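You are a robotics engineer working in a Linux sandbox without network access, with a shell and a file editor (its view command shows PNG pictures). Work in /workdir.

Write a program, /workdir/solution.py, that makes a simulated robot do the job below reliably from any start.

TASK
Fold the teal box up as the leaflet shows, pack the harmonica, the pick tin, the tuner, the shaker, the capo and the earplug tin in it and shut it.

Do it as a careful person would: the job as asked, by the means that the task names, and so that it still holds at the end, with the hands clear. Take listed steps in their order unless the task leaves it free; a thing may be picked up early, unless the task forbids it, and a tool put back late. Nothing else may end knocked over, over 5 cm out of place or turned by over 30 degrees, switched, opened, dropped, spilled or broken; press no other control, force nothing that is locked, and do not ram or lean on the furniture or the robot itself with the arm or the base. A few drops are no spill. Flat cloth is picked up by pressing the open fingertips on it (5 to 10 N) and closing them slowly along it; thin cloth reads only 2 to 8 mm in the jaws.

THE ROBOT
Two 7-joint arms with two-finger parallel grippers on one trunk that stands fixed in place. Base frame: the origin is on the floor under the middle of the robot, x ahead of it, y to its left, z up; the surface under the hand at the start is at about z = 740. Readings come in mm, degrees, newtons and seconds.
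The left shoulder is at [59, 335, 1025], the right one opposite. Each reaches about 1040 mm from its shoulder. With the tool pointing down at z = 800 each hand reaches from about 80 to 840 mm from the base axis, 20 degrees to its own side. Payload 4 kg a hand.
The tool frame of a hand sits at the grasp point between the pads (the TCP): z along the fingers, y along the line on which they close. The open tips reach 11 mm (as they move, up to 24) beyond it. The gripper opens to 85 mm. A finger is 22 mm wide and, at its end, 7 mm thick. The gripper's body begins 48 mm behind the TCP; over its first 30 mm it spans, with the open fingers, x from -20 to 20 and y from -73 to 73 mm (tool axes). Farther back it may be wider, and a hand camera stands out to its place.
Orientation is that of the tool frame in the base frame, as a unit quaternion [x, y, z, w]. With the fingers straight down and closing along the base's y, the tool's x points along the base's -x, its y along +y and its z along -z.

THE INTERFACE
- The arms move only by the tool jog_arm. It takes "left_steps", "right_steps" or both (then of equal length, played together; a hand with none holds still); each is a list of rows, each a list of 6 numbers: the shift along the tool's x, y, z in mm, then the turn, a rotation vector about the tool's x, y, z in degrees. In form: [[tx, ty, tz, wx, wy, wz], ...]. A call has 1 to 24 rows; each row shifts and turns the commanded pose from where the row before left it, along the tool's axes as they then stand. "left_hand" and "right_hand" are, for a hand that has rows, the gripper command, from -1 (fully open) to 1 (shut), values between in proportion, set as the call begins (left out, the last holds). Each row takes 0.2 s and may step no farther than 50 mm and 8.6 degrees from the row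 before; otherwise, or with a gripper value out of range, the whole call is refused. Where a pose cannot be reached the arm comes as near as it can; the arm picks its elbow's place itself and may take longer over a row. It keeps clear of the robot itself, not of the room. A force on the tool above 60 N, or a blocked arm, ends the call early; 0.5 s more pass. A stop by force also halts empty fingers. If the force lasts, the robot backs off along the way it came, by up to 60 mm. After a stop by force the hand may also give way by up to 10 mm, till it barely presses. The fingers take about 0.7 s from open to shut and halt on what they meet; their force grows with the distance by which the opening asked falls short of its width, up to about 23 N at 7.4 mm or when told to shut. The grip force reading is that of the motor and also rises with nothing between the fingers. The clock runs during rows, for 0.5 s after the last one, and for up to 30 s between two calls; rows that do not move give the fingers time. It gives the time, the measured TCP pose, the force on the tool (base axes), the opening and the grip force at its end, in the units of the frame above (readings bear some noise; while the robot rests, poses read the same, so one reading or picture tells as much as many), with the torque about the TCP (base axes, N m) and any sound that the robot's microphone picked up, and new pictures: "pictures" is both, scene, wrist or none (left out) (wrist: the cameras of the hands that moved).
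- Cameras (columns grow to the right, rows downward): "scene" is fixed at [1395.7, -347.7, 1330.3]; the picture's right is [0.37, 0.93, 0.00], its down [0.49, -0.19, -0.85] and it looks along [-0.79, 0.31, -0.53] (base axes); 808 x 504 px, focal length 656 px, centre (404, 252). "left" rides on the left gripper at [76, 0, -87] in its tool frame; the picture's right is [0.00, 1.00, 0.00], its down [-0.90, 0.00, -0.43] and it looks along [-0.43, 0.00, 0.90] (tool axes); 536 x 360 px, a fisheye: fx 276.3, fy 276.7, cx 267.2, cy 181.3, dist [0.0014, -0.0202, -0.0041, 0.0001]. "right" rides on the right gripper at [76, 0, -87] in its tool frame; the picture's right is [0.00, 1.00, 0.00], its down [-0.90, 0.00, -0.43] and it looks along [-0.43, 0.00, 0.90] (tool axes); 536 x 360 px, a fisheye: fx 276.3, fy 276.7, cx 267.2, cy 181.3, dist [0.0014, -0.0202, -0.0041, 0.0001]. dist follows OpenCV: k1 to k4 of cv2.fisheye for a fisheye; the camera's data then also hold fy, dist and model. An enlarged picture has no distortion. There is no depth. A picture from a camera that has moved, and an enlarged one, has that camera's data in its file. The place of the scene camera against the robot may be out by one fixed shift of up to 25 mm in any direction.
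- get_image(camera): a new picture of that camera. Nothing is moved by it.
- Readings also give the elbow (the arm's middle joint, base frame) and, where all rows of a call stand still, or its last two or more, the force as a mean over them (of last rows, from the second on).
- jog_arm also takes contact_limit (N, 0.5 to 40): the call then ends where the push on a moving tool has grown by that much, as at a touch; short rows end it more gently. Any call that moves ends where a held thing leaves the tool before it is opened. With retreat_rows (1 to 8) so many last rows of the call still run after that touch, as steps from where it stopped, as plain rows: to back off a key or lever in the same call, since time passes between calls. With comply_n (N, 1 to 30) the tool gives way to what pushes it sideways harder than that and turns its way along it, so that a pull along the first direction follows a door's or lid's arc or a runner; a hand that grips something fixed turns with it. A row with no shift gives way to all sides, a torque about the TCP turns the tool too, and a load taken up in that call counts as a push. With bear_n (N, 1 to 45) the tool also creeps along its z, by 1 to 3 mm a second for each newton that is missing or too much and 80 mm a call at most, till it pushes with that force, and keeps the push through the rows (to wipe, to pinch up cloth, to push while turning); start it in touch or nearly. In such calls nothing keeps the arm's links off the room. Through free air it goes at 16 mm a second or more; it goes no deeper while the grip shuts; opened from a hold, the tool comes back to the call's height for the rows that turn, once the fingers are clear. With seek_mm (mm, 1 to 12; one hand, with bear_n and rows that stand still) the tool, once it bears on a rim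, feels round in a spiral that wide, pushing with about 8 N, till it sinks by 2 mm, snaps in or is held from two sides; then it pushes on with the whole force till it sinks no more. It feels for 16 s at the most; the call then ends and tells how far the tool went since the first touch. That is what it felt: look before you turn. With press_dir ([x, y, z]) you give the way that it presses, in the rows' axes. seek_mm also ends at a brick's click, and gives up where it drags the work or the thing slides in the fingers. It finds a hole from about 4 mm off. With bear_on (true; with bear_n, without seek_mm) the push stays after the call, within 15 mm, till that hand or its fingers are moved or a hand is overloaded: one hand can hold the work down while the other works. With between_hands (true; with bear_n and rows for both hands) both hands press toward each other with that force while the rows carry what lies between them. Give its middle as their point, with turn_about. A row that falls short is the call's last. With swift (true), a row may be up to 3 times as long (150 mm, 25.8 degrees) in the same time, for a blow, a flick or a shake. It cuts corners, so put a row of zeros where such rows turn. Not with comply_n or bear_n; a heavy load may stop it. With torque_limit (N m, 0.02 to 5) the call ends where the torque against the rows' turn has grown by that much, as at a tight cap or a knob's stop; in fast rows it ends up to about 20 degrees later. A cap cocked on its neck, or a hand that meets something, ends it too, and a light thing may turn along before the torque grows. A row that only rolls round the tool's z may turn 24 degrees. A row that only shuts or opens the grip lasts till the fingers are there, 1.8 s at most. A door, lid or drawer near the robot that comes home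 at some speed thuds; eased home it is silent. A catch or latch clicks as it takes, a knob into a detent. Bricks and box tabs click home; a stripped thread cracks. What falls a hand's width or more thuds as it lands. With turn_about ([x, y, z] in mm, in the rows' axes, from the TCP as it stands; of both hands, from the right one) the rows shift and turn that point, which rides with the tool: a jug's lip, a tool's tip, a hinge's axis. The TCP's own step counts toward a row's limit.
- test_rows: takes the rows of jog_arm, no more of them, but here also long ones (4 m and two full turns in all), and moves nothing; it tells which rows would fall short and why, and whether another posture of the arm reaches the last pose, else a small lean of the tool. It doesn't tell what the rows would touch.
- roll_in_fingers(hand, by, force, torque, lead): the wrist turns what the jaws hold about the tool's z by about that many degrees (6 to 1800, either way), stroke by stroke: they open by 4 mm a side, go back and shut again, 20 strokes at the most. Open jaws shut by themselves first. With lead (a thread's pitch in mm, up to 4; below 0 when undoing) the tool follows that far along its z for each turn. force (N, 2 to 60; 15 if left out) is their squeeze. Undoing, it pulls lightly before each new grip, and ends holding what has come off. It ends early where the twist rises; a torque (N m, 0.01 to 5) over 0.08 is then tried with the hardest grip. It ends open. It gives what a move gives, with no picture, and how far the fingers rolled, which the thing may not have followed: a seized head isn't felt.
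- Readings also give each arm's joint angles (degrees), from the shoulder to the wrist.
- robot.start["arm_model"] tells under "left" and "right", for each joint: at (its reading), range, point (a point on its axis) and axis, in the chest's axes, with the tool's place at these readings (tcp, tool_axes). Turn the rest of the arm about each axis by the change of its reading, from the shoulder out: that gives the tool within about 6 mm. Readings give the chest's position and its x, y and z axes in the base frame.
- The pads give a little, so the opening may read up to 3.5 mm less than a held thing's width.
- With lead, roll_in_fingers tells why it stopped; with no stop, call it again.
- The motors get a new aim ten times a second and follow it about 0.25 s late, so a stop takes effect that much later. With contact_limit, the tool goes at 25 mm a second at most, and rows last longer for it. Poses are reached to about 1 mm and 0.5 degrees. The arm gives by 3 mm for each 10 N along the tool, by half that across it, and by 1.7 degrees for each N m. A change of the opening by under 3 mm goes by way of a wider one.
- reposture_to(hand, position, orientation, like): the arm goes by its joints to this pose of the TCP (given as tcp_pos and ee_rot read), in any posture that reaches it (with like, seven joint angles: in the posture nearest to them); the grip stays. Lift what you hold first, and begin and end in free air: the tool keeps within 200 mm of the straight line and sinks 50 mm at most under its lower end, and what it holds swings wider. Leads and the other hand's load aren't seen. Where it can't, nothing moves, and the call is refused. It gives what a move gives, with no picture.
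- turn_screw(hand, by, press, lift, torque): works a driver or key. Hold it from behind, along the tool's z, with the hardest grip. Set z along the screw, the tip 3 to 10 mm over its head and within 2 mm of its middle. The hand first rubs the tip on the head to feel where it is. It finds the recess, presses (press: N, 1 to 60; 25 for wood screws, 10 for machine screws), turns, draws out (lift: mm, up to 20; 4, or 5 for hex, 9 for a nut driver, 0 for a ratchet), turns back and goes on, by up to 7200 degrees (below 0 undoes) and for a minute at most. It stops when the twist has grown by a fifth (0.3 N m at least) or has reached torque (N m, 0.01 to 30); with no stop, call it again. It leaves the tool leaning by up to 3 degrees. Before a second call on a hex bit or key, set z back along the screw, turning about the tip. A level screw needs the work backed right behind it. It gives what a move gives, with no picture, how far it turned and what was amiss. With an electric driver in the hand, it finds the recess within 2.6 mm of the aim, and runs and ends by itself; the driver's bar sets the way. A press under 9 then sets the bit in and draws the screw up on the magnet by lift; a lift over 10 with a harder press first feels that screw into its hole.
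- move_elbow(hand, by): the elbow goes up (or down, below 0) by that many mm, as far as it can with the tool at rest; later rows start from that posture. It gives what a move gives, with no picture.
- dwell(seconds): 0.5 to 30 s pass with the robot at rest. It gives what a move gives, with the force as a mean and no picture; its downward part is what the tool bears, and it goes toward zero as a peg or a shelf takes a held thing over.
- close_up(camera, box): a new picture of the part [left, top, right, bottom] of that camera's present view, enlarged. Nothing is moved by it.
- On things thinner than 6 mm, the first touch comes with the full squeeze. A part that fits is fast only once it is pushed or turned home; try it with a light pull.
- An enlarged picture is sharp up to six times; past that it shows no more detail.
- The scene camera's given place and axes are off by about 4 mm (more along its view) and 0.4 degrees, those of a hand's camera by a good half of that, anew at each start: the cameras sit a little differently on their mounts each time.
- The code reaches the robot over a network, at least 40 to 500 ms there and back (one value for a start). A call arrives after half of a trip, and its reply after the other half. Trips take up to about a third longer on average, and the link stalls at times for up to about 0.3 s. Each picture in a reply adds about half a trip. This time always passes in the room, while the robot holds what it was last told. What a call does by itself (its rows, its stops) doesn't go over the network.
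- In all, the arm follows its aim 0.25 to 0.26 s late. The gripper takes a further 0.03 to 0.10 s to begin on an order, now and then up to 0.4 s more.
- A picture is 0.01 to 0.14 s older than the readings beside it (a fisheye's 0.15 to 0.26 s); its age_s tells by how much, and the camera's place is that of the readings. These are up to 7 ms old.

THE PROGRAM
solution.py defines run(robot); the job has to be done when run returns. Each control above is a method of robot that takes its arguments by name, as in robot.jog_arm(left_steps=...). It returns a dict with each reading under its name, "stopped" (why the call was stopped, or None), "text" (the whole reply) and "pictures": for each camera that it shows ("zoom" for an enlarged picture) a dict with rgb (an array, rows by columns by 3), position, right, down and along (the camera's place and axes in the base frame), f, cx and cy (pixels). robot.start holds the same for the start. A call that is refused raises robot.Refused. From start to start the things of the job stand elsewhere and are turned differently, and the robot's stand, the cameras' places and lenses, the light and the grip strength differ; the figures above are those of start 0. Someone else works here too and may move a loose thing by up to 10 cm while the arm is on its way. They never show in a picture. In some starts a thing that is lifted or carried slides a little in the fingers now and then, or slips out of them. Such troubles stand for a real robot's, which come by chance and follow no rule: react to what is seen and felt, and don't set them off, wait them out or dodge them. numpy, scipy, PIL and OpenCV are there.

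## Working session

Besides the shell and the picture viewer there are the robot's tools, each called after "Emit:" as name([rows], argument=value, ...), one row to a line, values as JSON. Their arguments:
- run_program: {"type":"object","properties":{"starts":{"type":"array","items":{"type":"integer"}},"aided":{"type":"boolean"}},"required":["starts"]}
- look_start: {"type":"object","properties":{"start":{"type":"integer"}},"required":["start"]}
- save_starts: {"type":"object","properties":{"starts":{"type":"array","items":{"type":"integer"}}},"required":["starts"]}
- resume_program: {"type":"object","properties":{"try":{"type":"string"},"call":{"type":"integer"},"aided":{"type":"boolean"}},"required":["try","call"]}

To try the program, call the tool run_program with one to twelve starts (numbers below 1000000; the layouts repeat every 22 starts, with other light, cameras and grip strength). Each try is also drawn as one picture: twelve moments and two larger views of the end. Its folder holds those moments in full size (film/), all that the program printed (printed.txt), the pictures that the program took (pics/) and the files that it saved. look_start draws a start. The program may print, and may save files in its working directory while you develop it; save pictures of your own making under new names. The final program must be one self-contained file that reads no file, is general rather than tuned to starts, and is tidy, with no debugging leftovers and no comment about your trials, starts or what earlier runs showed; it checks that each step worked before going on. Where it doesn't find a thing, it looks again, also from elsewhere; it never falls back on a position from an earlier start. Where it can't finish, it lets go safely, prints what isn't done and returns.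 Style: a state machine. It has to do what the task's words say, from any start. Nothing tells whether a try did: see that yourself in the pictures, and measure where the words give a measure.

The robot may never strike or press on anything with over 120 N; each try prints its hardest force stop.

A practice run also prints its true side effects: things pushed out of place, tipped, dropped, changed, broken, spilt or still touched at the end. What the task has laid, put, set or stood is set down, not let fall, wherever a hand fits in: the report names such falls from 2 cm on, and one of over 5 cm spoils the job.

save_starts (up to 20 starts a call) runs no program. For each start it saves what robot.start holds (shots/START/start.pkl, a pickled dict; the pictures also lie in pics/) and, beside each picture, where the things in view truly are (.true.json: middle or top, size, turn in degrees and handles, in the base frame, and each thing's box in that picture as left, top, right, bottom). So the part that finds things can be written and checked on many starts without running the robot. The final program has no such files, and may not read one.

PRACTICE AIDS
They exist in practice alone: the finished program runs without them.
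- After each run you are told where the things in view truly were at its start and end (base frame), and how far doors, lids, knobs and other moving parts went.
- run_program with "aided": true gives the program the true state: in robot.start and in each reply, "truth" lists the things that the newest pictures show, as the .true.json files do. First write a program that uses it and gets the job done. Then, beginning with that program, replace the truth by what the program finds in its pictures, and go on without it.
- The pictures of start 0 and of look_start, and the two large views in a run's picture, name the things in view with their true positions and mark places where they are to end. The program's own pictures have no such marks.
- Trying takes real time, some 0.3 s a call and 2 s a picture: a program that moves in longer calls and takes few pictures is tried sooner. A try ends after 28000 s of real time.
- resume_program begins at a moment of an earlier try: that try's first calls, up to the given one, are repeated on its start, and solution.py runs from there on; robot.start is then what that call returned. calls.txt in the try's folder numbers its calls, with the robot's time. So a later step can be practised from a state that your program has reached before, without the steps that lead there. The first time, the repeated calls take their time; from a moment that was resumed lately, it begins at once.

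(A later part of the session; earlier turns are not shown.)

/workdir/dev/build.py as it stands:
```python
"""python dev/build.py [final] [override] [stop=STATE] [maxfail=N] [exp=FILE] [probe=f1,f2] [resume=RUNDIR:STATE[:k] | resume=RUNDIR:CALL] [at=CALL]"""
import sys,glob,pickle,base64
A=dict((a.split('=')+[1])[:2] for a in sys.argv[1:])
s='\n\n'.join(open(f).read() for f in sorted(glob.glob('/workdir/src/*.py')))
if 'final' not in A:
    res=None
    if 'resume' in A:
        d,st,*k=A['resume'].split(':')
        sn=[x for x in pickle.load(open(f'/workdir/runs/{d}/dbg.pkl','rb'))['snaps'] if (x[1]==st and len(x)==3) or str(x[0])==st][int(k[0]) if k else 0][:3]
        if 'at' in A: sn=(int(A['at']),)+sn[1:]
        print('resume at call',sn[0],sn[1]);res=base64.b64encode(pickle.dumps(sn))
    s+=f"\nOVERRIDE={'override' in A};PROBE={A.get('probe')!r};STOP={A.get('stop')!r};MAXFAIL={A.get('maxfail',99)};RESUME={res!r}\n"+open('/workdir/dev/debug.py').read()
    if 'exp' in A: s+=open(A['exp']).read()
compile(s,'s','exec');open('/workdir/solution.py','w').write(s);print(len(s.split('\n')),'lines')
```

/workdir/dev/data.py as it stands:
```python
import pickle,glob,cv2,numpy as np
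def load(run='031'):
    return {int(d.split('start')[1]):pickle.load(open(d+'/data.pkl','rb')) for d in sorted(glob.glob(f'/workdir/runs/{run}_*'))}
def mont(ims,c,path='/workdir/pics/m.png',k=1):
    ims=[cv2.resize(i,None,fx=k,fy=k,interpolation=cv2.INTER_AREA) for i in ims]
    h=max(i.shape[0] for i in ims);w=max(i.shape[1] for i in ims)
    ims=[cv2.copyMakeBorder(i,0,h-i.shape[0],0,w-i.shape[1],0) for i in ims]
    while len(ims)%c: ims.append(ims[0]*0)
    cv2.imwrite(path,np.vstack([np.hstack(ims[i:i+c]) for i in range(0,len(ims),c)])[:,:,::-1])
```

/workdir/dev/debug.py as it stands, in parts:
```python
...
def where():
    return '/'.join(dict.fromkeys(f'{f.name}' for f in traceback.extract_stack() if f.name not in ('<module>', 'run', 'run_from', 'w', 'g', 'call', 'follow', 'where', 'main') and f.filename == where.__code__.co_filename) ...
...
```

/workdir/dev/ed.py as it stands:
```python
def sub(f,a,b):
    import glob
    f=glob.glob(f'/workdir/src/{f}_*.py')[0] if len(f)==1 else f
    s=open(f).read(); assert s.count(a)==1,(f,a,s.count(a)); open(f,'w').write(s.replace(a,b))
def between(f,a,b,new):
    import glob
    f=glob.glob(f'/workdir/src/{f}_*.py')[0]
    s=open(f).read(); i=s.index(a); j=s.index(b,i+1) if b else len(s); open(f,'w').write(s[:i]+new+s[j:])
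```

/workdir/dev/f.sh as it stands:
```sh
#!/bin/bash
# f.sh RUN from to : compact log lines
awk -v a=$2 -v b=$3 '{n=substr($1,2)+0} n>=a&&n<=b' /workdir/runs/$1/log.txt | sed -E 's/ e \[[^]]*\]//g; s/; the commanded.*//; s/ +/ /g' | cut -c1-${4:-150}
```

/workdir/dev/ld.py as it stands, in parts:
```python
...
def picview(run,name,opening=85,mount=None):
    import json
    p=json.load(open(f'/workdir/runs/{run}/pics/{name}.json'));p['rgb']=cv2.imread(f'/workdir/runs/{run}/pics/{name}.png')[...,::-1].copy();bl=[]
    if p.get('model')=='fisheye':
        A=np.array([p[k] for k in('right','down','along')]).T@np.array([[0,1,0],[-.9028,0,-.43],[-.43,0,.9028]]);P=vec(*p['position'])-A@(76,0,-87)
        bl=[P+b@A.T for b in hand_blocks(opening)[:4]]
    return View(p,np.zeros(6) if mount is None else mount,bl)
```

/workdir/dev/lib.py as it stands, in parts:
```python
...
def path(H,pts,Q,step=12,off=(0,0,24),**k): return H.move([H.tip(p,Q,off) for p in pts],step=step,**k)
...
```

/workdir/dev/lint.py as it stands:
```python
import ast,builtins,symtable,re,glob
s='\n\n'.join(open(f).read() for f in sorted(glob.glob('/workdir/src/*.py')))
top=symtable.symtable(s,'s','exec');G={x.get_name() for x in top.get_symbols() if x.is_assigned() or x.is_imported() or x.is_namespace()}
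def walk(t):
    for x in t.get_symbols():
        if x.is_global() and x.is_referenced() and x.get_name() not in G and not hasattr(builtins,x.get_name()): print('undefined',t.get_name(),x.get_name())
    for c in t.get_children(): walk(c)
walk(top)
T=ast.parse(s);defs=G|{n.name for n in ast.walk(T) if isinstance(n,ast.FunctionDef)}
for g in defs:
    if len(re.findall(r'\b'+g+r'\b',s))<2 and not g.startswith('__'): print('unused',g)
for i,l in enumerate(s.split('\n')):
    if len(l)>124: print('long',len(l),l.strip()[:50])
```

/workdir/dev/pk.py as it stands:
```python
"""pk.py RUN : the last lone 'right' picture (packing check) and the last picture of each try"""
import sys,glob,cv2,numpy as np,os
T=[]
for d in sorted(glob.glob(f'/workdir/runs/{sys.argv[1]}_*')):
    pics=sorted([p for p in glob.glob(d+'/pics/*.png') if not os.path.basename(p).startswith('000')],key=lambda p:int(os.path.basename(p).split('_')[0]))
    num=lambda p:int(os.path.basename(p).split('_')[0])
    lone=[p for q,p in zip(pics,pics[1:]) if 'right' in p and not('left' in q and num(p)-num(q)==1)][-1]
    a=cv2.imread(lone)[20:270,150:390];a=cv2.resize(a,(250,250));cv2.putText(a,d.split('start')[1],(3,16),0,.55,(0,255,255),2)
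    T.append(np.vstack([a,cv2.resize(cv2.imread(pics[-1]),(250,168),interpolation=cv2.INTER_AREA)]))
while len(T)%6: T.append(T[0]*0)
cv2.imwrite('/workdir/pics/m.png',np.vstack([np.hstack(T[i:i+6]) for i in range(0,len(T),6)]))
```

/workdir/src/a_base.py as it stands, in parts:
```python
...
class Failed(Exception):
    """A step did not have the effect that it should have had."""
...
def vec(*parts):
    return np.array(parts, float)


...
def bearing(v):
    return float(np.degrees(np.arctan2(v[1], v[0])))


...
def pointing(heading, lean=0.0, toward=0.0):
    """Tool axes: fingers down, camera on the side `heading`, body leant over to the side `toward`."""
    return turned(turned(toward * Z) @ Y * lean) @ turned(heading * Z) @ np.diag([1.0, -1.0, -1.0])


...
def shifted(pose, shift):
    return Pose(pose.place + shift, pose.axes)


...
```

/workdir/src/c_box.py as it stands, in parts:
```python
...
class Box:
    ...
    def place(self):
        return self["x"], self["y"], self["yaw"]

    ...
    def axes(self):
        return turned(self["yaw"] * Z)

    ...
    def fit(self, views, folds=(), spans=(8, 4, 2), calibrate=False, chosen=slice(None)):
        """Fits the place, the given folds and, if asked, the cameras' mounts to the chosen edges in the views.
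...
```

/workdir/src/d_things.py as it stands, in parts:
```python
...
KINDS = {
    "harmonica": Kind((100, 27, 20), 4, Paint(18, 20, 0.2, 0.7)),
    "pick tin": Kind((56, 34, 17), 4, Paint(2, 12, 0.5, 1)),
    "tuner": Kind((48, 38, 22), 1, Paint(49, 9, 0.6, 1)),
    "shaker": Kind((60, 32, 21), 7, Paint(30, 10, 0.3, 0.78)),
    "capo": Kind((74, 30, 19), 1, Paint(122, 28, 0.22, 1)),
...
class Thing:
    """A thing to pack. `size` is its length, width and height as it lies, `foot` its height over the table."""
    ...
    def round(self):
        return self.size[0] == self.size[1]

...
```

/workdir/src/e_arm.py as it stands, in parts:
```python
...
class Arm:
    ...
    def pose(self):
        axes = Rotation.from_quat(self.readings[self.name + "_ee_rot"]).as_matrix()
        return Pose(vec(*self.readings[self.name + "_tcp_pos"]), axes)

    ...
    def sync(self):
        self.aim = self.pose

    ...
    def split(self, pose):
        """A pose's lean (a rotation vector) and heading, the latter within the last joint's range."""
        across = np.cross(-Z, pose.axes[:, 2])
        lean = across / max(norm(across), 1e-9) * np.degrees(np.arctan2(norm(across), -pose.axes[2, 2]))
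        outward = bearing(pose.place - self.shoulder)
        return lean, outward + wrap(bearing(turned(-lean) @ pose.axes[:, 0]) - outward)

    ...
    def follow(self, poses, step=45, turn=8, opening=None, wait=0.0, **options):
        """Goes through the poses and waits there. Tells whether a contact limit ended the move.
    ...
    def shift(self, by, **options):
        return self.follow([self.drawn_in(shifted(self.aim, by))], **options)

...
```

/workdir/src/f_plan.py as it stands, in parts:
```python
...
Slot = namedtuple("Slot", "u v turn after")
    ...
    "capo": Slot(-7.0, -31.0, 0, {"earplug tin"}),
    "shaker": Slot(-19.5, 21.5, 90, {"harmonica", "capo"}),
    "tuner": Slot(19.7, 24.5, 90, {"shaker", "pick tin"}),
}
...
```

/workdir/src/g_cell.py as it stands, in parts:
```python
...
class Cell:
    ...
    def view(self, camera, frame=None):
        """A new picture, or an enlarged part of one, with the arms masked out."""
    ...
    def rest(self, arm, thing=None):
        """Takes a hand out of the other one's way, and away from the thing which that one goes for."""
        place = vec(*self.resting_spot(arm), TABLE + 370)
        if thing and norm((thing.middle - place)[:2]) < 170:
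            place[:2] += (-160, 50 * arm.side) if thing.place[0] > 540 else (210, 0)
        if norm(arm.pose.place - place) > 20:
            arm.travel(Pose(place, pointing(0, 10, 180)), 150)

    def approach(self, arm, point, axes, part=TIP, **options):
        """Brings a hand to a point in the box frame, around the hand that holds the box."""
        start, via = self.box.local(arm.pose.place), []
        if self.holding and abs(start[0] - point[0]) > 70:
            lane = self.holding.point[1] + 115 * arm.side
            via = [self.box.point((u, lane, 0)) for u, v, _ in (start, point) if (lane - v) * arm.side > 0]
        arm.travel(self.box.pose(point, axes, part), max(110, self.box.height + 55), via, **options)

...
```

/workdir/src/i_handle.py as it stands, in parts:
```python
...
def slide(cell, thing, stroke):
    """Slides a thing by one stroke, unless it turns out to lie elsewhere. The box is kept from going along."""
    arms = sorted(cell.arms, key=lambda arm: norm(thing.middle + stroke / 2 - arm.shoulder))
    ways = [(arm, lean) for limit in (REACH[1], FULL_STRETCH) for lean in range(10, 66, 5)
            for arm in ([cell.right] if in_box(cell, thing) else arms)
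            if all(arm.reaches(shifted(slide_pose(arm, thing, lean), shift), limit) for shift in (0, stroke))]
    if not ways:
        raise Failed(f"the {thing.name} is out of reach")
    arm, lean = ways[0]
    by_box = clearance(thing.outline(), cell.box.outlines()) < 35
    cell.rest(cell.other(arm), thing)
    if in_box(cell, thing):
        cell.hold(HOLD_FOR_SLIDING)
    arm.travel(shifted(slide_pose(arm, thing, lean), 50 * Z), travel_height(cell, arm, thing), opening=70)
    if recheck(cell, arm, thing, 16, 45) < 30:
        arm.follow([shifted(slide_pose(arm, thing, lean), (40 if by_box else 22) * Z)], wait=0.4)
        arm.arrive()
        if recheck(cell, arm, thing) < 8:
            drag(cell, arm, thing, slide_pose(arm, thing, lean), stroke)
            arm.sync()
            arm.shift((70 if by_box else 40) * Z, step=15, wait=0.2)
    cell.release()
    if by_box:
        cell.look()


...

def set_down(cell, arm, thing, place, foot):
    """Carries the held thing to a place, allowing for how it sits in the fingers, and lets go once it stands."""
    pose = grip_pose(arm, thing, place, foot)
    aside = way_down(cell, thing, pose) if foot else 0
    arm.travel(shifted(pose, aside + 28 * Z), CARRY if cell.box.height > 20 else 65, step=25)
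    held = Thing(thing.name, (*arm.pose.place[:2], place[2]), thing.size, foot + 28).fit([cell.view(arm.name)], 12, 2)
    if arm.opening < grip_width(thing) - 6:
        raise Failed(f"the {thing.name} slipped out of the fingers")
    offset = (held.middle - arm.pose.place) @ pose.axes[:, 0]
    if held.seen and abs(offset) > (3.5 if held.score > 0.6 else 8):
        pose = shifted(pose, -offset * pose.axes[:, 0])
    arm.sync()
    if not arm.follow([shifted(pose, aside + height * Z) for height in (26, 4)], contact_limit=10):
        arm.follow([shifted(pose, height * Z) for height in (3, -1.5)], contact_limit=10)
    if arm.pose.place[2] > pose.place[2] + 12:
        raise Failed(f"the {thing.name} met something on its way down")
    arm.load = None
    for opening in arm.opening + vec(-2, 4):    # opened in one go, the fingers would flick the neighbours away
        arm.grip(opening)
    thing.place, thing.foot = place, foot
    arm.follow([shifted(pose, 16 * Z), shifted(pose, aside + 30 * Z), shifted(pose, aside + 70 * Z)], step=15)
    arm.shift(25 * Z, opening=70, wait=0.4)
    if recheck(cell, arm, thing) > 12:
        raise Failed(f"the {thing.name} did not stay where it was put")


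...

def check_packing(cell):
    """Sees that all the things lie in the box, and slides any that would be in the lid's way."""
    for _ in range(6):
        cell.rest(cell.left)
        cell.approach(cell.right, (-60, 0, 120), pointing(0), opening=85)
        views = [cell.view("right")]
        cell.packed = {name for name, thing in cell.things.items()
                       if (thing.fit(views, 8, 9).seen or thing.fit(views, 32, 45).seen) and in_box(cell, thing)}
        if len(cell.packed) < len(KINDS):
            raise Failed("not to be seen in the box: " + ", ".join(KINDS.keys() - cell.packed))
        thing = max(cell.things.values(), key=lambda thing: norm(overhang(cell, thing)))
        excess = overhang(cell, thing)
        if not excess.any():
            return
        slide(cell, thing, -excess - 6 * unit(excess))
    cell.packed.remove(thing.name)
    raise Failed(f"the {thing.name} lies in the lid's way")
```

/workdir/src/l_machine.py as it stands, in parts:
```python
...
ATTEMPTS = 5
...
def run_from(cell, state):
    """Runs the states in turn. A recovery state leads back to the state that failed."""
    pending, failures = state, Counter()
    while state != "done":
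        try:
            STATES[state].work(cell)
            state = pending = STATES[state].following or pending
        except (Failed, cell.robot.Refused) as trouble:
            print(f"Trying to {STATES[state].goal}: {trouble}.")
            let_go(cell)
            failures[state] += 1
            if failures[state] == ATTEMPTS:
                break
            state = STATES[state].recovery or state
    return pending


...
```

View /workdir/pics/m.png

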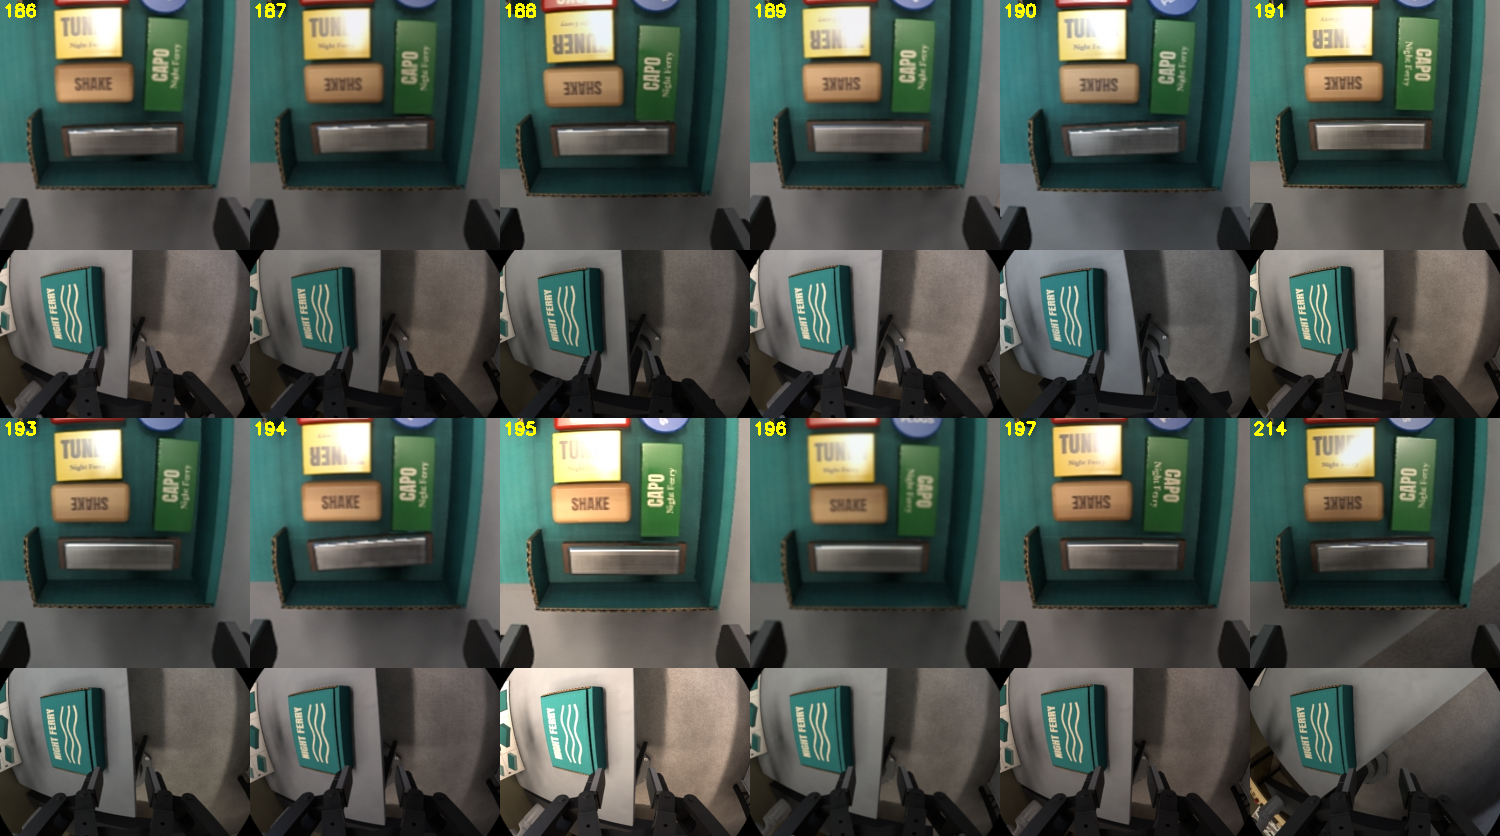

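```bash
cd /workdir; dev/f.sh 051_start177 561 568 150 | grep -v LOOK; python - <<'E'
import glob,os,cv2,numpy as np
T=[]
for d,sel in (('/workdir/runs/052_start195',slice(-14,-1)),):
    pics=sorted([p for p in glob.glob(d+'/pics/*.png') if not os.path.basename(p).startswith('000')],key=lambda p:int(os.path.basename(p).split('_')[0]))
    print([os.path.basename(p)[:-4] for p in pics[-68:-14]])
d='/workdir/runs/052_start193'
pics=sorted([p for p in glob.glob(d+'/pics/*.png') if not os.path.basename(p).startswith('000')],key=lambda p:int(os.path.basename(p).split('_')[0]))
i=[i for i,p in enumerate(pics) if 'scene' in p][-2];print([os.path.basename(p)[:-4] for p in pics[i-6:i+1]])
E
```

```text
[561 978s] . pack/travel L tip [-20.4 22. 69.5] F [ 0.1 0.1 -0.7] g 32 
[565 982s] . pack/set_down/travel L tip [-19.7 22.1 39.3] F [0.2 0.2 0.3] g 32 
[566 982s] fit pack/set_down v160 shaker [539.6 -61.4 -87.4] 0.53 err [0.6 5.6] -0 z [773.0, 794.0] tilt 0
[567 984s] . pack/set_down L tip [-18.4 16.1 27.4] F [-0.6 -0.4 -0.3] g 32 
[567 984s] FAILED pack the shaker met something on its way down
[568 989s] . let_go/travel L tip [182.4 250.7 31.7] F [-0.5 0.4 0.8] g 32 
['524_right', '526_left', '534_left', '535_zoom', '536_left', '537_right', '541_right', '543_right', '551_right', '554_right', '559_zoom', '560_left', '562_right', '564_right', '571_right', '572_zoom', '573_left', '574_right', '576_right', '578_right', '583_zoom', '584_left', '585_right', '587_right', '597_scene', '598_left', '599_right', '602_scene', '603_left', '604_right', '607_right', '609_right', '614_zoom', '615_left', '616_right', '618_right', '628_scene', '629_left', '630_right', '633_scene', '634_left', '635_right', '639_right', '641_right', '646_zoom', '647_left', '648_right', '650_right', '657_right', '658_zoom',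 '659_left', '660_right', '662_right', '663_zoom']
['570_left', '573_left', '579_zoom', '580_left', '581_right', '583_left', '594_scene']
```

```bash
cd /workdir; python - <<'E'
import cv2,numpy as np
T=[]
for d,n in ((195,'571_right'),(195,'585_right'),(195,'587_right'),(195,'618_right'),(195,'650_right'),(195,'657_right'),(193,'580_left'),(193,'583_left')):
    a=cv2.imread(f'runs/052_start{d}/pics/{n}.png')[10:330,108:428].copy();cv2.putText(a,f'{d} {n}',(3,16),0,.55,(0,255,255),2);T.append(a)
cv2.imwrite('pics/m.png',np.vstack([np.hstack(T[:4]),np.hstack(T[4:])]))
E
```

```text
(no output)
```

View /workdir/pics/m.png

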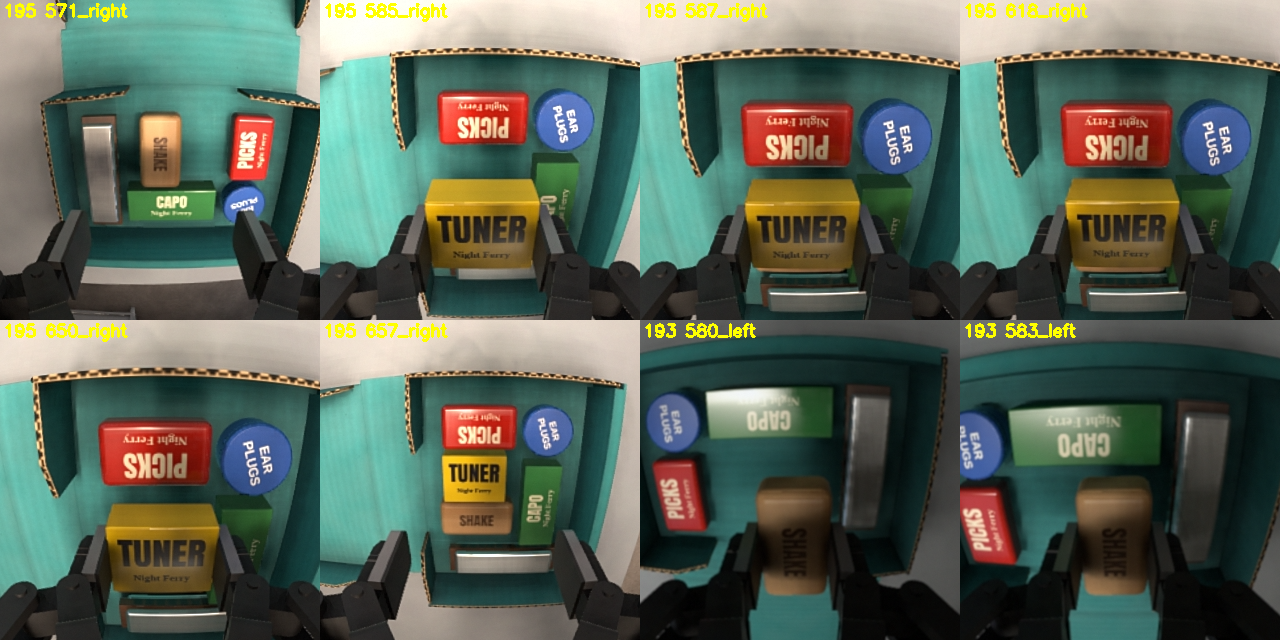

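```bash
cd /workdir/dev; python - <<'E'
from ld import *
import json
def tcp(run,name):
    p=json.load(open(f'/workdir/runs/{run}/pics/{name}.json'));A=np.array([p[k] for k in('right','down','along')]).T@np.array([[0,1,0],[-.9028,0,-.43],[-.43,0,.9028]]);return vec(*p['position'])-A@(76,0,-87),A
for run,n,nm,op in (('052_start195','587_right','tuner',48),('052_start195','618_right','tuner',48),('052_start195','650_right','tuner',48),('052_start193','583_left','shaker',32)):
    P,A=tcp(run,n);v=picview(run,n,op);t=Thing(nm,(*P[:2],bearing(A[:,0])+90*(nm=='tuner')),None,31).fit([v],12,2)
    o=Thing('pick tin',(*(P+40*A[:,0])[:2],bearing(A[:,0])+90),None,3) if nm=='tuner' else Thing('capo',(*(P+52*A[:,0]-12*A[:,1])[:2],bearing(A[:,0])+90),None,3)
    o.fit([v],12,9)
    print(run,n,P,'held',(t.middle-P)@A,round(t.score,2),'| neighbour',(o.middle-P)@A,round(o.score,2))
run='052_start195';P,A=tcp(run,'657_right');v=picview(run,'657_right',70)
for nm,du in (('pick tin',40),('tuner',0),('shaker',-40)):
    o=Thing(nm,(*(P+du*A[:,0])[:2],bearing(A[:,0])+90),None,3).fit([v],12,9);print(nm,o.place,round(o.score,2))
v=picview(run,'571_right',70)
for nm,du in (('pick tin',40),('shaker',-40)):
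    o=Thing(nm,(*(P+du*A[:,0])[:2],bearing(A[:,0])+90),None,3).fit([v],12,9);print('before',nm,o.place,round(o.score,2))
E
```

```text
052_start195 587_right [560.35 -53.84 798.43] held [-0.49  1.57 16.42] 0.69 | neighbour [34.34 -1.16 47.01] 0.52
052_start195 618_right [560.95 -54.16 798.6 ] held [-1.96  2.07 16.6 ] 0.59 | neighbour [33.89 -1.3  47.15] 0.55
052_start195 650_right [560.19 -54.64 797.24] held [-2.41  2.63 15.24] 0.61 | neighbour [35.46 -1.7  45.72] 0.55
052_start193 583_left [513.59 -58.39 802.99] held [-1.47 -2.05 21.48] 0.52 | neighbour [ 44.07 -17.02  50.26] 0.73
pick tin [594.83 -53.88  87.92] 0.68
tuner [555.85 -49.32  89.04] 0.81
shaker [520.36 -49.76  87.92] 0.6
before pick tin [597.33 -55.38  88.48] 0.62
before shaker [524.36 -55.76  88.48] 0.76
```

```bash
cd /workdir/dev; python - <<'E'
from ed import *
sub('i','def set_down(cell','''def lower(arm, thing, pose, aside):
    """Feels the held thing down to a pose, or just beside it if a neighbour's edge is in the way. Gives the pose."""
    arm.sync()
    for dodge in (0, -4, 4):
        goal = shifted(pose, dodge * pose.axes[:, 0])
        if not arm.follow([shifted(goal, aside + height * Z) for height in (26, 4)], contact_limit=10):
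            arm.follow([shifted(goal, height * Z) for height in (3, -1.5)], contact_limit=10)
        if arm.pose.place[2] < goal.place[2] + 12:
            return goal
    raise Failed(f"the {thing.name} met something on its way down")


def set_down(cell''')
between('i','''    arm.sync()
    if not arm.follow([shifted(pose, aside + height * Z) for height in (26, 4)]''','''    arm.load = None
    for opening''','''    pose = lower(arm, thing, pose, aside)
''')
between('i','def check_packing(','        if len(cell.packed) < len(KINDS):','''def see_packed(cell):
    """The names of the things that lie in the box. Any that glare or a wall hides is looked for from elsewhere."""
    names = set()
    cell.rest(cell.left)
    for spot in ((-60, 0, 120), (-5, -30, 130), (-25, 35, 130)):
        if len(names) == len(KINDS):
            break
        cell.approach(cell.right, spot, pointing(0), opening=85)
        views = [cell.view("right")]
        for thing, search in itertools.product(cell.things.values(), ((8, 9), (32, 45))):
            guess = Thing(thing.name, thing.place, thing.size, thing.foot)
            if thing.name not in names and guess.fit(views, *search).seen and in_box(cell, guess):
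                thing.place = guess.place
                names.add(thing.name)
    return names


def check_packing(cell):
    """Sees that all the things lie in the box, and slides any that would be in the lid's way."""
    for _ in range(6):
        cell.packed = see_packed(cell)
''')
sub('f','Slot(-19.5, 21.5,','Slot(-20.3, 22.5,')
sub('f','Slot(19.7, 24.5,','Slot(18.0, 24.5,')
sub('l','''            failures[state] += 1
            if failures[state] == ATTEMPTS:''','''            failures[state, len(cell.packed)] += 1
            if ATTEMPTS in failures.values():''')
E
sed -n '/^def lower/,/^def sweep/p' ../src/i_handle.py | sed -n 14,36p
cat > x4.py <<'E'
_fs = free_slot
def free_slot(cell, thing):
    d = {'tuner': (8, 0, 0), 'shaker': (0, -10, 0)}.get(thing.name, (0, 0, 0))
    return _fs(cell, thing) + cell.box.axes @ vec(*d)
_ib = in_box; _n = [0]
def in_box(cell, thing):
    if 'see_packed' in where():
        _n[0] += 1
        if _n[0] <= 24: return False
    return _ib(cell, thing)
E
cd ..; grep -E "set_down/recheck|LOOK pack" runs/051_start179/log.txt | cut -c1-70 | tail -8
```

```text
    """Carries the held thing to a place, allowing for how it sits in the fingers, and lets go once it stands."""
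    pose = grip_pose(arm, thing, place, foot)
    aside = way_down(cell, thing, pose) if foot else 0
    arm.travel(shifted(pose, aside + 28 * Z), CARRY if cell.box.height > 20 else 65, step=25)
    held = Thing(thing.name, (*arm.pose.place[:2], place[2]), thing.size, foot + 28).fit([cell.view(arm.name)], 12, 2)
    if arm.opening < grip_width(thing) - 6:
        raise Failed(f"the {thing.name} slipped out of the fingers")
    offset = (held.middle - arm.pose.place) @ pose.axes[:, 0]
    if held.seen and abs(offset) > (3.5 if held.score > 0.6 else 8):
        pose = shifted(pose, -offset * pose.axes[:, 0])
    pose = lower(arm, thing, pose, aside)
    arm.load = None
    for opening in arm.opening + vec(-2, 4):    # opened in one go, the fingers would flick the neighbours away
        arm.grip(opening)
    thing.place, thing.foot = place, foot
    arm.follow([shifted(pose, 16 * Z), shifted(pose, aside + 30 * Z), shifted(pose, aside + 70 * Z)], step=15)
    arm.shift(25 * Z, opening=70, wait=0.4)
    if recheck(cell, arm, thing) > 12:
        raise Failed(f"the {thing.name} did not stay where it was put")


def sweep(cell):
[489 742s]  fit pack/set_down/recheck v138 capo [533.3 -99.2  -1.5] 0.
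[492 742s] LOOK pack/look/track v139 [] True q 0.76 0.2s fw=90 wt=90 i
[525 790s] LOOK pack/look/track v148 [] True q 0.79 0.2s fw=90 wt=90 i
[534 802s]  fit pack/set_down/recheck v152 shaker [525.  -48.4  89.6] 
[537 802s] LOOK pack/look/track v153 [] True q 0.77 0.2s fw=90 wt=90 i
[548 818s] LOOK pack/look/track v158 [] True q 0.78 0.2s fw=90 wt=90 i
[557 829s]  fit pack/set_down/recheck v162 tuner [559.7 -47.   88.5] 0
[560 829s] LOOK pack/look/track v163 [] True q 0.78 0.2s fw=90 wt=90 i
```

```bash
cd /workdir/dev; python - <<'E'
from ed import *
between('i','def lower(','def set_down(','''def lower(arm, thing, pose, aside):
    """Feels the held thing down to a pose, or just beside it if a neighbour's edge is in the way. Gives that shift."""
    arm.sync()
    for dodge in np.outer((0, -4, 4), pose.axes[:, 0]):
        if not arm.follow([shifted(pose, dodge + aside + height * Z) for height in (26, 4)], contact_limit=10):
            arm.follow([shifted(pose, dodge + height * Z) for height in (3, -1.5)], contact_limit=10)
        if arm.pose.place[2] < pose.place[2] + 12:
            return dodge
    raise Failed(f"the {thing.name} met something on its way down")


''')
sub('i','''    pose = lower(arm, thing, pose, aside)
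    arm.load = None
''','''    dodge = lower(arm, thing, pose, aside)
    pose, arm.load = shifted(pose, dodge), None
''')
sub('i','thing.place, thing.foot = place, foot','thing.place, thing.foot = place + dodge, foot')
E
cd ..; python dev/build.py resume=051_start179:492 exp=dev/x4.py stop=shut
```

```text
resume at call 492 pack
2039 lines
```

Emit:
resume_program(try="051_start179", call=492, aided=true)

```text
start 179: the program ran to its end; ended at 1096 s after 238 calls; force stops 0; side effects: none; picture: runs/053_start179/film.png
truly, at the start (base frame, mm): teal box middle [594.0, -55.0, 741.0], turned -14.0 degrees; harmonica middle [343.0, -80.0, 750.0], turned 135.0 degrees; teal box inside top [595.0, -53.0, 743.0], turned -14.0 degrees; pick tin middle [391.0, 25.0, 748.0], turned -138.0 degrees; tuner middle [378.0, 120.0, 751.0], turned 79.0 degrees; shaker middle [864.0, 106.0, 750.0], turned 10.0 degrees; capo middle [838.0, 27.0, 749.0], turned -81.0 degrees; earplug tin middle [806.0, -180.0, 749.0], turned -169.0 degrees; leaflet middle [576.0, 389.0, 873.0], turned -1.0 degrees; teal box left lid wing middle [532.0, 154.0, 741.0], turned to 0.0 degrees (shut 90.0, open 0.0); teal box inner wall middle [559.0, -199.0, 741.0], turned to -0.0 degrees (shut 90.0, open 0.0); teal box left back ear middle [500.0, 65.0, 741.0], turned to 0.0 degrees (shut 90.0, open 0.0); teal box lid flap middle [658.0, 208.0, 741.0], turned to 0.0 degrees (shut 90.0, open 0.0); teal box wall top middle [566.0, -174.0, 741.0], turned to -0.0 degrees (shut 90.0, open 0.0); teal box lid middle [638.0, 125.0, 741.0], turned to -0.0 degrees (shut 90.0, open 0.0); teal box front wall middle [572.0, -147.0, 741.0], turned to -0.0 degrees (shut 90.0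, open 0.0)
truly, at the end (base frame, mm): teal box middle [542.0, -72.0, 741.0], turned -2.0 degrees; harmonica middle [475.0, -70.0, 753.0], turned -91.0 degrees; teal box inside top [543.0, -70.0, 743.0], turned -2.0 degrees; pick tin middle [602.0, -51.0, 751.0], turned 89.0 degrees; tuner middle [564.0, -47.0, 754.0], turned 88.0 degrees; shaker middle [522.0, -53.0, 753.0], turned -91.0 degrees; capo middle [536.0, -102.0, 752.0], turned -1.0 degrees; earplug tin middle [596.0, -101.0, 752.0], turned -98.0 degrees; teal box left back ear middle [474.0, -1.0, 765.0], turned to 88.9 degrees (shut 90.0, open 0.0); teal box wall top middle [541.0, -141.0, 789.0], turned to 90.2 degrees (shut 90.0, open 0.0); teal box left side middle [446.0, -69.0, 765.0], turned to 89.2 degrees (shut 90.0, open 0.0); teal box inner wall middle [541.0, -137.0, 765.0], turned to 88.9 degrees (shut 90.0, open 0.0); teal box right back ear middle [615.0, -4.0, 765.0], turned to 87.1 degrees (shut 90.0, open 0.0); teal box back wall middle [545.0, 23.0, 741.0], turned to 0.0 degrees (shut 90.0, open 0.0); teal box front wall middle [541.0, -144.0, 765.0], turned to 89.4 degrees (shut 90.0, open 0.0); teal box right side middle [639.0, -75.0, 765.0], turned to 89.2 degrees (shut 90.0, open 0.0)
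truly, parts that move: teal box left lid wing turns from 90 (shut) to 0 (open) degrees: 0 at the start, 0 to 160.5 on the way, 91.8 at the end; teal box inner wall turns from 90 (shut) to 0 (open) degrees: -0 at the start, -0 to 109.6 on the way, 88.9 at the end; teal box left back ear turns from 90 (shut) to 0 (open) degrees: 0 at the start, -19.2 to 157.7 on the way, 88.9 at the end; teal box lid flap turns from 90 (shut) to 0 (open) degrees: 0 at the start, 0 to 96.3 on the way, 49.8 at the end; teal box wall top turns from 90 (shut) to 0 (open) degrees: -0 at the start, -0 to 90.4 on the way, 90.2 at the end; teal box lid turns from 90 (shut) to 0 (open) degrees: -0 at the start, -0.5 to 0.2 on the way, 0 at the end; teal box front wall turns from 90 (shut) to 0 (open) degrees: -0 at the start, -0.2 to 90 on the way, 89.4 at the end; teal box back wall turns from 90 (shut) to 0 (open) degrees: -0 at the start, -0.2 to 0.5 on the way, 0 at the end
Trying to pack the things: the tuner met something on its way down.
Trying to pack the things: the tuner met something on its way down.
Trying to pack the things: the tuner met something on its way down.
Trying to pack the things: the tuner met something on its way down.
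```

```bash
cd /workdir; grep -E "lower|fit pack/set_down " runs/053_start179/log.txt | sed -E 's/ e \[[^]]*\]//g; s/; the commanded.*//; s/ +/ /g; s/pack.set_down//' | cut -c1-110 | head -16; grep "fit pack/check_packing" runs/053_start179/log.txt | sed -E 's/.*see_packed //; s/ +/ /g; s/ z .*//' | awk 'NR%2==1 || NR>24' | cut -c1-80
```

```text
[508 761s] fit  v6 capo [ 536. -101.1 -0.6] 0.52 err [ 1. -2.1] 1 z [769.0, 788.0] tilt 0
[509 763s] . /lower R tip [ -7.6 -25.9 13.6] F [ 0.5 -0.1 -0.2] g 30 
[510 764s] . /lower R tip [ -7. -30. 9.8] F [-1. -0.6 2.9] g 30 
[555 824s] fit  v20 shaker [523.9 -54.3 86.9] 0.42 err [0.9 6.7] -1 z [773.0, 794.0] tilt 0
[556 826s] . /lower L tip [-20. 12.4 24.8] F [ 0.4 0.4 -0.7] g 32 
[557 828s] . /lower L tip [-21. 19.2 10.7] F [-0.1 -0.1 0.5] g 32 
[558 829s] . /lower L tip [-21. 19.3 8.6] F [ 0.6 -0.8 1.2] g 32 
[580 854s] fit  v30 tuner [567.2 -53. 88.4] 0.66 err [-0.8 0. ] -1 z [770.0, 792.0] tilt 0
[581 856s] . /lower L tip [26.8 21.1 24.3] F [ 0.2 0.4 -0.1] g 48 
[582 858s] . /lower L tip [23. 21.3 24.4] F [-0.3 0.1 0.6] g 48 
[583 860s] . /lower L tip [28.9 20.4 24.3] F [-0.5 -0.9 0.3] g 48 
[614 910s] fit  v42 tuner [569.1 -50.8 87.1] 0.60 err [0.1 1.2] -1 z [770.0, 792.0] tilt 0
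[615 912s] . /lower L tip [26.7 21.1 24.3] F [-1.1 0.4 1.5] g 48 
[616 914s] . /lower L tip [23.2 21.1 24.3] F [-0.1 -0. 1.8] g 48 
[617 916s] . /lower L tip [30. 20.6 24.7] F [-1.4 0.1 0.7] g 48 
[647 965s] fit  v54 tuner [569.9 -52.9 89.4] 0.57 err [-0.1 0.1] 1 z [770.0, 792.0] tilt 0
v83 capo [ 537.4 -103. -1.8] 0.71 err [ 1.4 -1. ] -1
v83 earplug tin [ 597.9 -101.1 88.3] 0.64 err [ 1.9 -0.1] 6
v83 pick tin [604.1 -51.4 88.2] 0.71 err [ 2.1 -0.4] -1
v83 tuner [564.7 -46.9 88.2] 0.53 err [0.7 0.1] 0
v83 shaker [522.5 -53.7 88.7] 0.81 err [ 0.5 -0.7] -0
v83 harmonica [475.9 -70.2 89. ] 0.67 err [ 0.9 -0.2] -0
v84 capo [ 535.9 -102. -1.3] 0.72 err [-0.1 -0. ] -0
v84 earplug tin [ 596.4 -100.6 88.3] 0.78 err [0.4 0.4] 6
v84 pick tin [602.1 -50.4 88.8] 0.84 err [0.1 0.6] -0
v84 tuner [564.2 -45.9 88.2] 0.71 err [0.2 1.1] 0
v84 shaker [522. -52.2 89.2] 0.69 err [-0. 0.8] 0
v84 harmonica [473.9 -69.2 89. ] 0.74 err [-1.1 0.8] -0
v85 capo [ 536.4 -102.5 -1.8] 0.73 err [ 0.4 -0.5] -1
v85 earplug tin [ 596.9 -101.6 88.3] 0.70 err [ 0.9 -0.6] 6
v85 pick tin [602.1 -50.9 88.8] 0.83 err [0.1 0.1] -0
v85 tuner [563.7 -46.9 88.8] 0.72 err [-0.3 0.1] 1
v85 shaker [522. -53.2 88.1] 0.72 err [-0. -0.2] -1
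v85 harmonica [474.9 -69.7 88.4] 0.68 err [-0.1 0.3] -1
```

```bash
cd /workdir/dev; python - <<'E'
from ed import *
sub('i','np.outer((0, -4, 4),','np.outer((0, -4, 4, -8, 8),')
sub('i','((-60, 0, 120), (-5, -30, 130), (-25, 35, 130))','((-5, -30, 130), (-60, 0, 120), (-25, 35, 130))')
E
cd ..; python dev/build.py final && python dev/lint.py; cp solution.py dev/sol_v3.py
```

```text
1928 lines
```

Emit:
run_program(starts=[198,199,200,201,202,203,204,205,206,207,208,209])

```text
start 198: the program ran to its end; ended at 1103 s after 624 calls; force stops 0; side effects: none; picture: runs/054_start198/film.png
truly, at the start (base frame, mm): teal box middle [623.0, -70.0, 741.0], turned -5.0 degrees; harmonica middle [408.0, -158.0, 750.0], turned 44.0 degrees; teal box inside top [623.0, -68.0, 743.0], turned -5.0 degrees; pick tin middle [445.0, -14.0, 748.0], turned 128.0 degrees; tuner middle [352.0, -28.0, 751.0], turned -176.0 degrees; shaker middle [1011.0, 89.0, 750.0], turned 177.0 degrees; capo middle [837.0, -44.0, 749.0], turned -37.0 degrees; earplug tin middle [849.0, 80.0, 749.0], turned 67.0 degrees; teal box left front ear middle [495.0, -156.0, 741.0], turned to -0.0 degrees (shut 90.0, open 0.0); teal box inner wall middle [610.0, -218.0, 741.0], turned to -0.0 degrees (shut 90.0, open 0.0); teal box left lid wing middle [531.0, 127.0, 741.0], turned to 0.0 degrees (shut 90.0, open 0.0); teal box wall top middle [612.0, -192.0, 741.0], turned to -0.0 degrees (shut 90.0, open 0.0); teal box left back ear middle [512.0, 35.0, 741.0], turned to 0.0 degrees (shut 90.0, open 0.0); teal box front wall middle [615.0, -165.0, 741.0], turned to -0.0 degrees (shut 90.0, open 0.0); teal box left side middle [504.0, -59.0, 741.0], turned to 0.0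 degrees (shut 90.0, open 0.0); teal box lid middle [640.0, 115.0, 741.0], turned to -0.0 degrees (shut 90.0, open 0.0)
truly, at the end (base frame, mm): teal box middle [540.0, -83.0, 741.0], turned -2.0 degrees; teal box wall top middle [539.0, -151.0, 789.0], turned to 90.2 degrees (shut 90.0, open 0.0); teal box front wall middle [539.0, -155.0, 765.0], turned to 89.4 degrees (shut 90.0, open 0.0); teal box lid flap middle [539.0, -143.0, 769.0], turned to 86.8 degrees (shut 90.0, open 0.0); teal box inner wall middle [539.0, -147.0, 765.0], turned to 89.0 degrees (shut 90.0, open 0.0); teal box back wall middle [542.0, -10.0, 765.0], turned to 87.3 degrees (shut 90.0, open 0.0); teal box right front ear middle [606.0, -153.0, 765.0], turned to 89.6 degrees (shut 90.0, open 0.0); teal box right back ear middle [613.0, -16.0, 765.0], turned to 89.4 degrees (shut 90.0, open 0.0); teal box lid middle [541.0, -76.0, 788.0], turned to 92.8 degrees (shut 90.0, open 0.0); teal box right lid wing middle [631.0, -81.0, 771.0], turned to 94.6 degrees (shut 90.0, open 0.0); teal box left side middle [444.0, -80.0, 765.0], turned to 89.3 degrees (shut 90.0, open 0.0); teal box right side middle [637.0, -85.0, 765.0], turned to 89.3 degrees (shut 90.0, open 0.0); leaflet middle [626.0, 379.0, 873.0], turned 1.0 degrees
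truly, parts that move: teal box left front ear turns from 90 (shut) to 0 (open) degrees: -0 at the start, -23.9 to 154.8 on the way, 89.6 at the end; teal box inner wall turns from 90 (shut) to 0 (open) degrees: -0 at the start, -0.2 to 108.9 on the way, 89 at the end; teal box left lid wing turns from 90 (shut) to 0 (open) degrees: 0 at the start, 0 to 159.9 on the way, 90.2 at the end; teal box wall top turns from 90 (shut) to 0 (open) degrees: -0 at the start, -0 to 96.5 on the way, 90.2 at the end; teal box left back ear turns from 90 (shut) to 0 (open) degrees: 0 at the start, -23.9 to 156.8 on the way, 89.4 at the end; teal box front wall turns from 90 (shut) to 0 (open) degrees: -0 at the start, -0.1 to 90.5 on the way, 89.4 at the end; teal box left side turns from 90 (shut) to 0 (open) degrees: 0 at the start, 0 to 144.7 on the way, 89.3 at the end; teal box lid turns from 90 (shut) to 0 (open) degrees: -0 at the start, -0.4 to 92.8 on the way, 92.8 at the end
The box is folded, packed and shut.

start 199: the program ran to its end; ended at 1052 s after 645 calls; force stops 0; side effects: none; picture: runs/054_start199/film.png
truly, at the start (base frame, mm): teal box middle [617.0, -77.0, 741.0], turned 16.0 degrees; harmonica middle [399.0, -117.0, 750.0], turned -92.0 degrees; teal box inside top [616.0, -76.0, 743.0], turned 16.0 degrees; pick tin middle [334.0, 37.0, 748.0], turned -93.0 degrees; tuner middle [303.0, -76.0, 751.0], turned 130.0 degrees; shaker middle [836.0, 160.0, 750.0], turned -3.0 degrees; capo middle [866.0, -57.0, 749.0], turned 6.0 degrees; earplug tin middle [1002.0, -76.0, 749.0], turned -109.0 degrees; teal box lid flap middle [542.0, 183.0, 741.0], turned to 0.0 degrees (shut 90.0, open 0.0); teal box lid middle [566.0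, 101.0, 741.0], turned to -0.0 degrees (shut 90.0, open 0.0); teal box left front ear middle [528.0, -204.0, 741.0], turned to -0.0 degrees (shut 90.0, open 0.0); teal box left lid wing middle [459.0, 73.0, 741.0], turned to 0.0 degrees (shut 90.0, open 0.0); teal box back wall middle [590.0, 14.0, 741.0], turned to -0.0 degrees (shut 90.0, open 0.0); teal box right lid wing middle [670.0, 134.0, 741.0], turned to 0.0 degrees (shut 90.0, open 0.0); teal box left side middle [501.0, -110.0, 741.0], turned to 0.0 degrees (shut 90.0, open 0.0); teal box left back ear middle [475.0, -19.0, 741.0], turned to 0.0 degrees (shut 90.0, open 0.0)
truly, at the end (base frame, mm): teal box middle [555.0, -90.0, 741.0], turned 4.0 degrees; teal box wall top middle [560.0, -159.0, 789.0], turned to 89.7 degrees (shut 90.0, open 0.0); teal box front wall middle [560.0, -162.0, 765.0], turned to 89.4 degrees (shut 90.0, open 0.0); teal box lid flap middle [559.0, -151.0, 769.0], turned to 86.9 degrees (shut 90.0, open 0.0); teal box inner wall middle [559.0, -155.0, 765.0], turned to 89.4 degrees (shut 90.0, open 0.0); teal box back wall middle [550.0, -18.0, 765.0], turned to 87.3 degrees (shut 90.0, open 0.0); teal box right front ear middle [627.0, -154.0, 765.0], turned to 89.6 degrees (shut 90.0, open 0.0); teal box right back ear middle [620.0, -17.0, 765.0], turned to 89.4 degrees (shut 90.0, open 0.0); teal box lid middle [554.0, -83.0, 788.0], turned to 92.7 degrees (shut 90.0, open 0.0); teal box right lid wing middle [645.0, -80.0, 771.0], turned to 94.9 degrees (shut 90.0, open 0.0); teal box right side middle [651.0, -84.0, 765.0], turned to 89.2 degrees (shut 90.0, open 0.0); teal box left side middle [458.0, -97.0, 765.0], turned to 89.2 degrees (shut 90.0, open 0.0);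 leaflet middle [621.0, 375.0, 873.0], turned -1.0 degrees
truly, parts that move: teal box lid flap turns from 90 (shut) to 0 (open) degrees: 0 at the start, 0 to 101.9 on the way, 86.9 at the end; teal box lid turns from 90 (shut) to 0 (open) degrees: -0 at the start, -0.6 to 92.7 on the way, 92.7 at the end; teal box left front ear turns from 90 (shut) to 0 (open) degrees: -0 at the start, -10.3 to 157.9 on the way, 89.6 at the end; teal box left lid wing turns from 90 (shut) to 0 (open) degrees: 0 at the start, 0 to 160.9 on the way, 91.8 at the end; teal box back wall turns from 90 (shut) to 0 (open) degrees: -0 at the start, -0.2 to 90.5 on the way, 87.3 at the end; teal box right lid wing turns from 90 (shut) to 0 (open) degrees: 0 at the start, 0 to 171.9 on the way, 94.9 at the end; teal box left side turns from 90 (shut) to 0 (open) degrees: 0 at the start, 0 to 139.4 on the way, 89.2 at the end; teal box left back ear turns from 90 (shut) to 0 (open) degrees: 0 at the start, -10.2 to 155.1 on the way, 89.4 at the end
Trying to move things out of the way: the right hand stopped in row 10 (right hand): the held thing left the tool; the commanded pose is now the measured one.
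The box is folded, packed and shut.

start 200: the program ran to its end; ended at 952 s after 634 calls; force stops 0; side effects: none; picture: runs/054_start200/film.png
truly, at the start (base frame, mm): teal box middle [647.0, -48.0, 741.0], turned 13.0 degrees; harmonica middle [370.0, -72.0, 750.0], turned 153.0 degrees; teal box inside top [646.0, -46.0, 743.0], turned 13.0 degrees; pick tin middle [390.0, 33.0, 748.0], turned -89.0 degrees; tuner middle [268.0, -107.0, 751.0], turned 82.0 degrees; shaker middle [958.0, 99.0, 750.0], turned 122.0 degrees; capo middle [852.0, 22.0, 749.0], turned -86.0 degrees; earplug tin middle [877.0, -103.0, 749.0], turned 148.0 degrees; teal box left front ear middle [552.0, -170.0, 741.0], turned to -0.0 degrees (shut 90.0, open 0.0); teal box left lid wing middle [496.0, 110.0, 741.0], turned to 0.0 degrees (shut 90.0, open 0.0); teal box left side middle [530.0, -75.0, 741.0], turned to 0.0 degrees (shut 90.0, open 0.0); teal box inner wall middle [681.0, -192.0, 741.0], turned to 0.0 degrees (shut 90.0, open 0.0); teal box wall top middle [675.0, -166.0, 741.0], turned to -0.0 degrees (shut 90.0, open 0.0); teal box left back ear middle [508.0, 17.0, 741.0], turned to 0.0 degrees (shut 90.0, open 0.0); teal box front wall middle [669.0, -140.0, 741.0], turned to -0.0 degrees (shut 90.0, open 0.0); teal box lid flap middle [584.0, 216.0, 741.0], turned to 0.0 degrees (shut 90.0, open 0.0)
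truly, at the end (base frame, mm): teal box middle [539.0, -95.0, 741.0], turned 2.0 degrees; teal box wall top middle [542.0, -163.0, 789.0], turned to 89.6 degrees (shut 90.0, open 0.0); teal box front wall middle [542.0, -167.0, 765.0], turned to 89.4 degrees (shut 90.0, open 0.0); teal box lid flap middle [542.0, -155.0, 769.0], turned to 86.8 degrees (shut 90.0, open 0.0); teal box inner wall middle [542.0, -159.0, 765.0], turned to 89.5 degrees (shut 90.0, open 0.0); teal box back wall middle [537.0, -22.0, 765.0], turned to 87.3 degrees (shut 90.0, open 0.0); teal box left front ear middle [474.0, -165.0, 765.0], turned to 89.6 degrees (shut 90.0, open 0.0); teal box lid middle [539.0, -88.0, 788.0], turned to 92.7 degrees (shut 90.0, open 0.0); teal box left lid wing middle [448.0, -94.0, 771.0], turned to 90.9 degrees (shut 90.0, open 0.0); teal box right lid wing middle [630.0, -87.0, 771.0], turned to 95.2 degrees (shut 90.0, open 0.0); teal box left side middle [443.0, -98.0, 765.0], turned to 89.3 degrees (shut 90.0, open 0.0); teal box right side middle [636.0, -91.0, 765.0], turned to 89.3 degrees (shut 90.0, open 0.0); leaflet middle [667.0, 391.0, 873.0], turned -2.0 degrees
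truly, parts that move: teal box left front ear turns from 90 (shut) to 0 (open) degrees: -0 at the start, -18.9 to 155.2 on the way, 89.6 at the end; teal box left lid wing turns from 90 (shut) to 0 (open) degrees: 0 at the start, 0 to 160 on the way, 90.9 at the end; teal box left side turns from 90 (shut) to 0 (open) degrees: 0 at the start, 0 to 142.9 on the way, 89.3 at the end; teal box inner wall turns from 90 (shut) to 0 (open) degrees: 0 at the start, -0.5 to 109.4 on the way, 89.5 at the end; teal box wall top turns from 90 (shut) to 0 (open) degrees: -0 at the start, -0.1 to 90.2 on the way, 89.6 at the end; teal box left back ear turns from 90 (shut) to 0 (open) degrees: 0 at the start, -18.9 to 157.4 on the way, 89.3 at the end; teal box front wall turns from 90 (shut) to 0 (open) degrees: -0 at the start, -0.2 to 90.5 on the way, 89.4 at the end; teal box lid flap turns from 90 (shut) to 0 (open) degrees: 0 at the start, 0 to 106.7 on the way, 86.8 at the end
The box is folded, packed and shut.

start 201: the program ran to its end; ended at 998 s after 609 calls; force stops 0; side effects: none; picture: runs/054_start201/film.png
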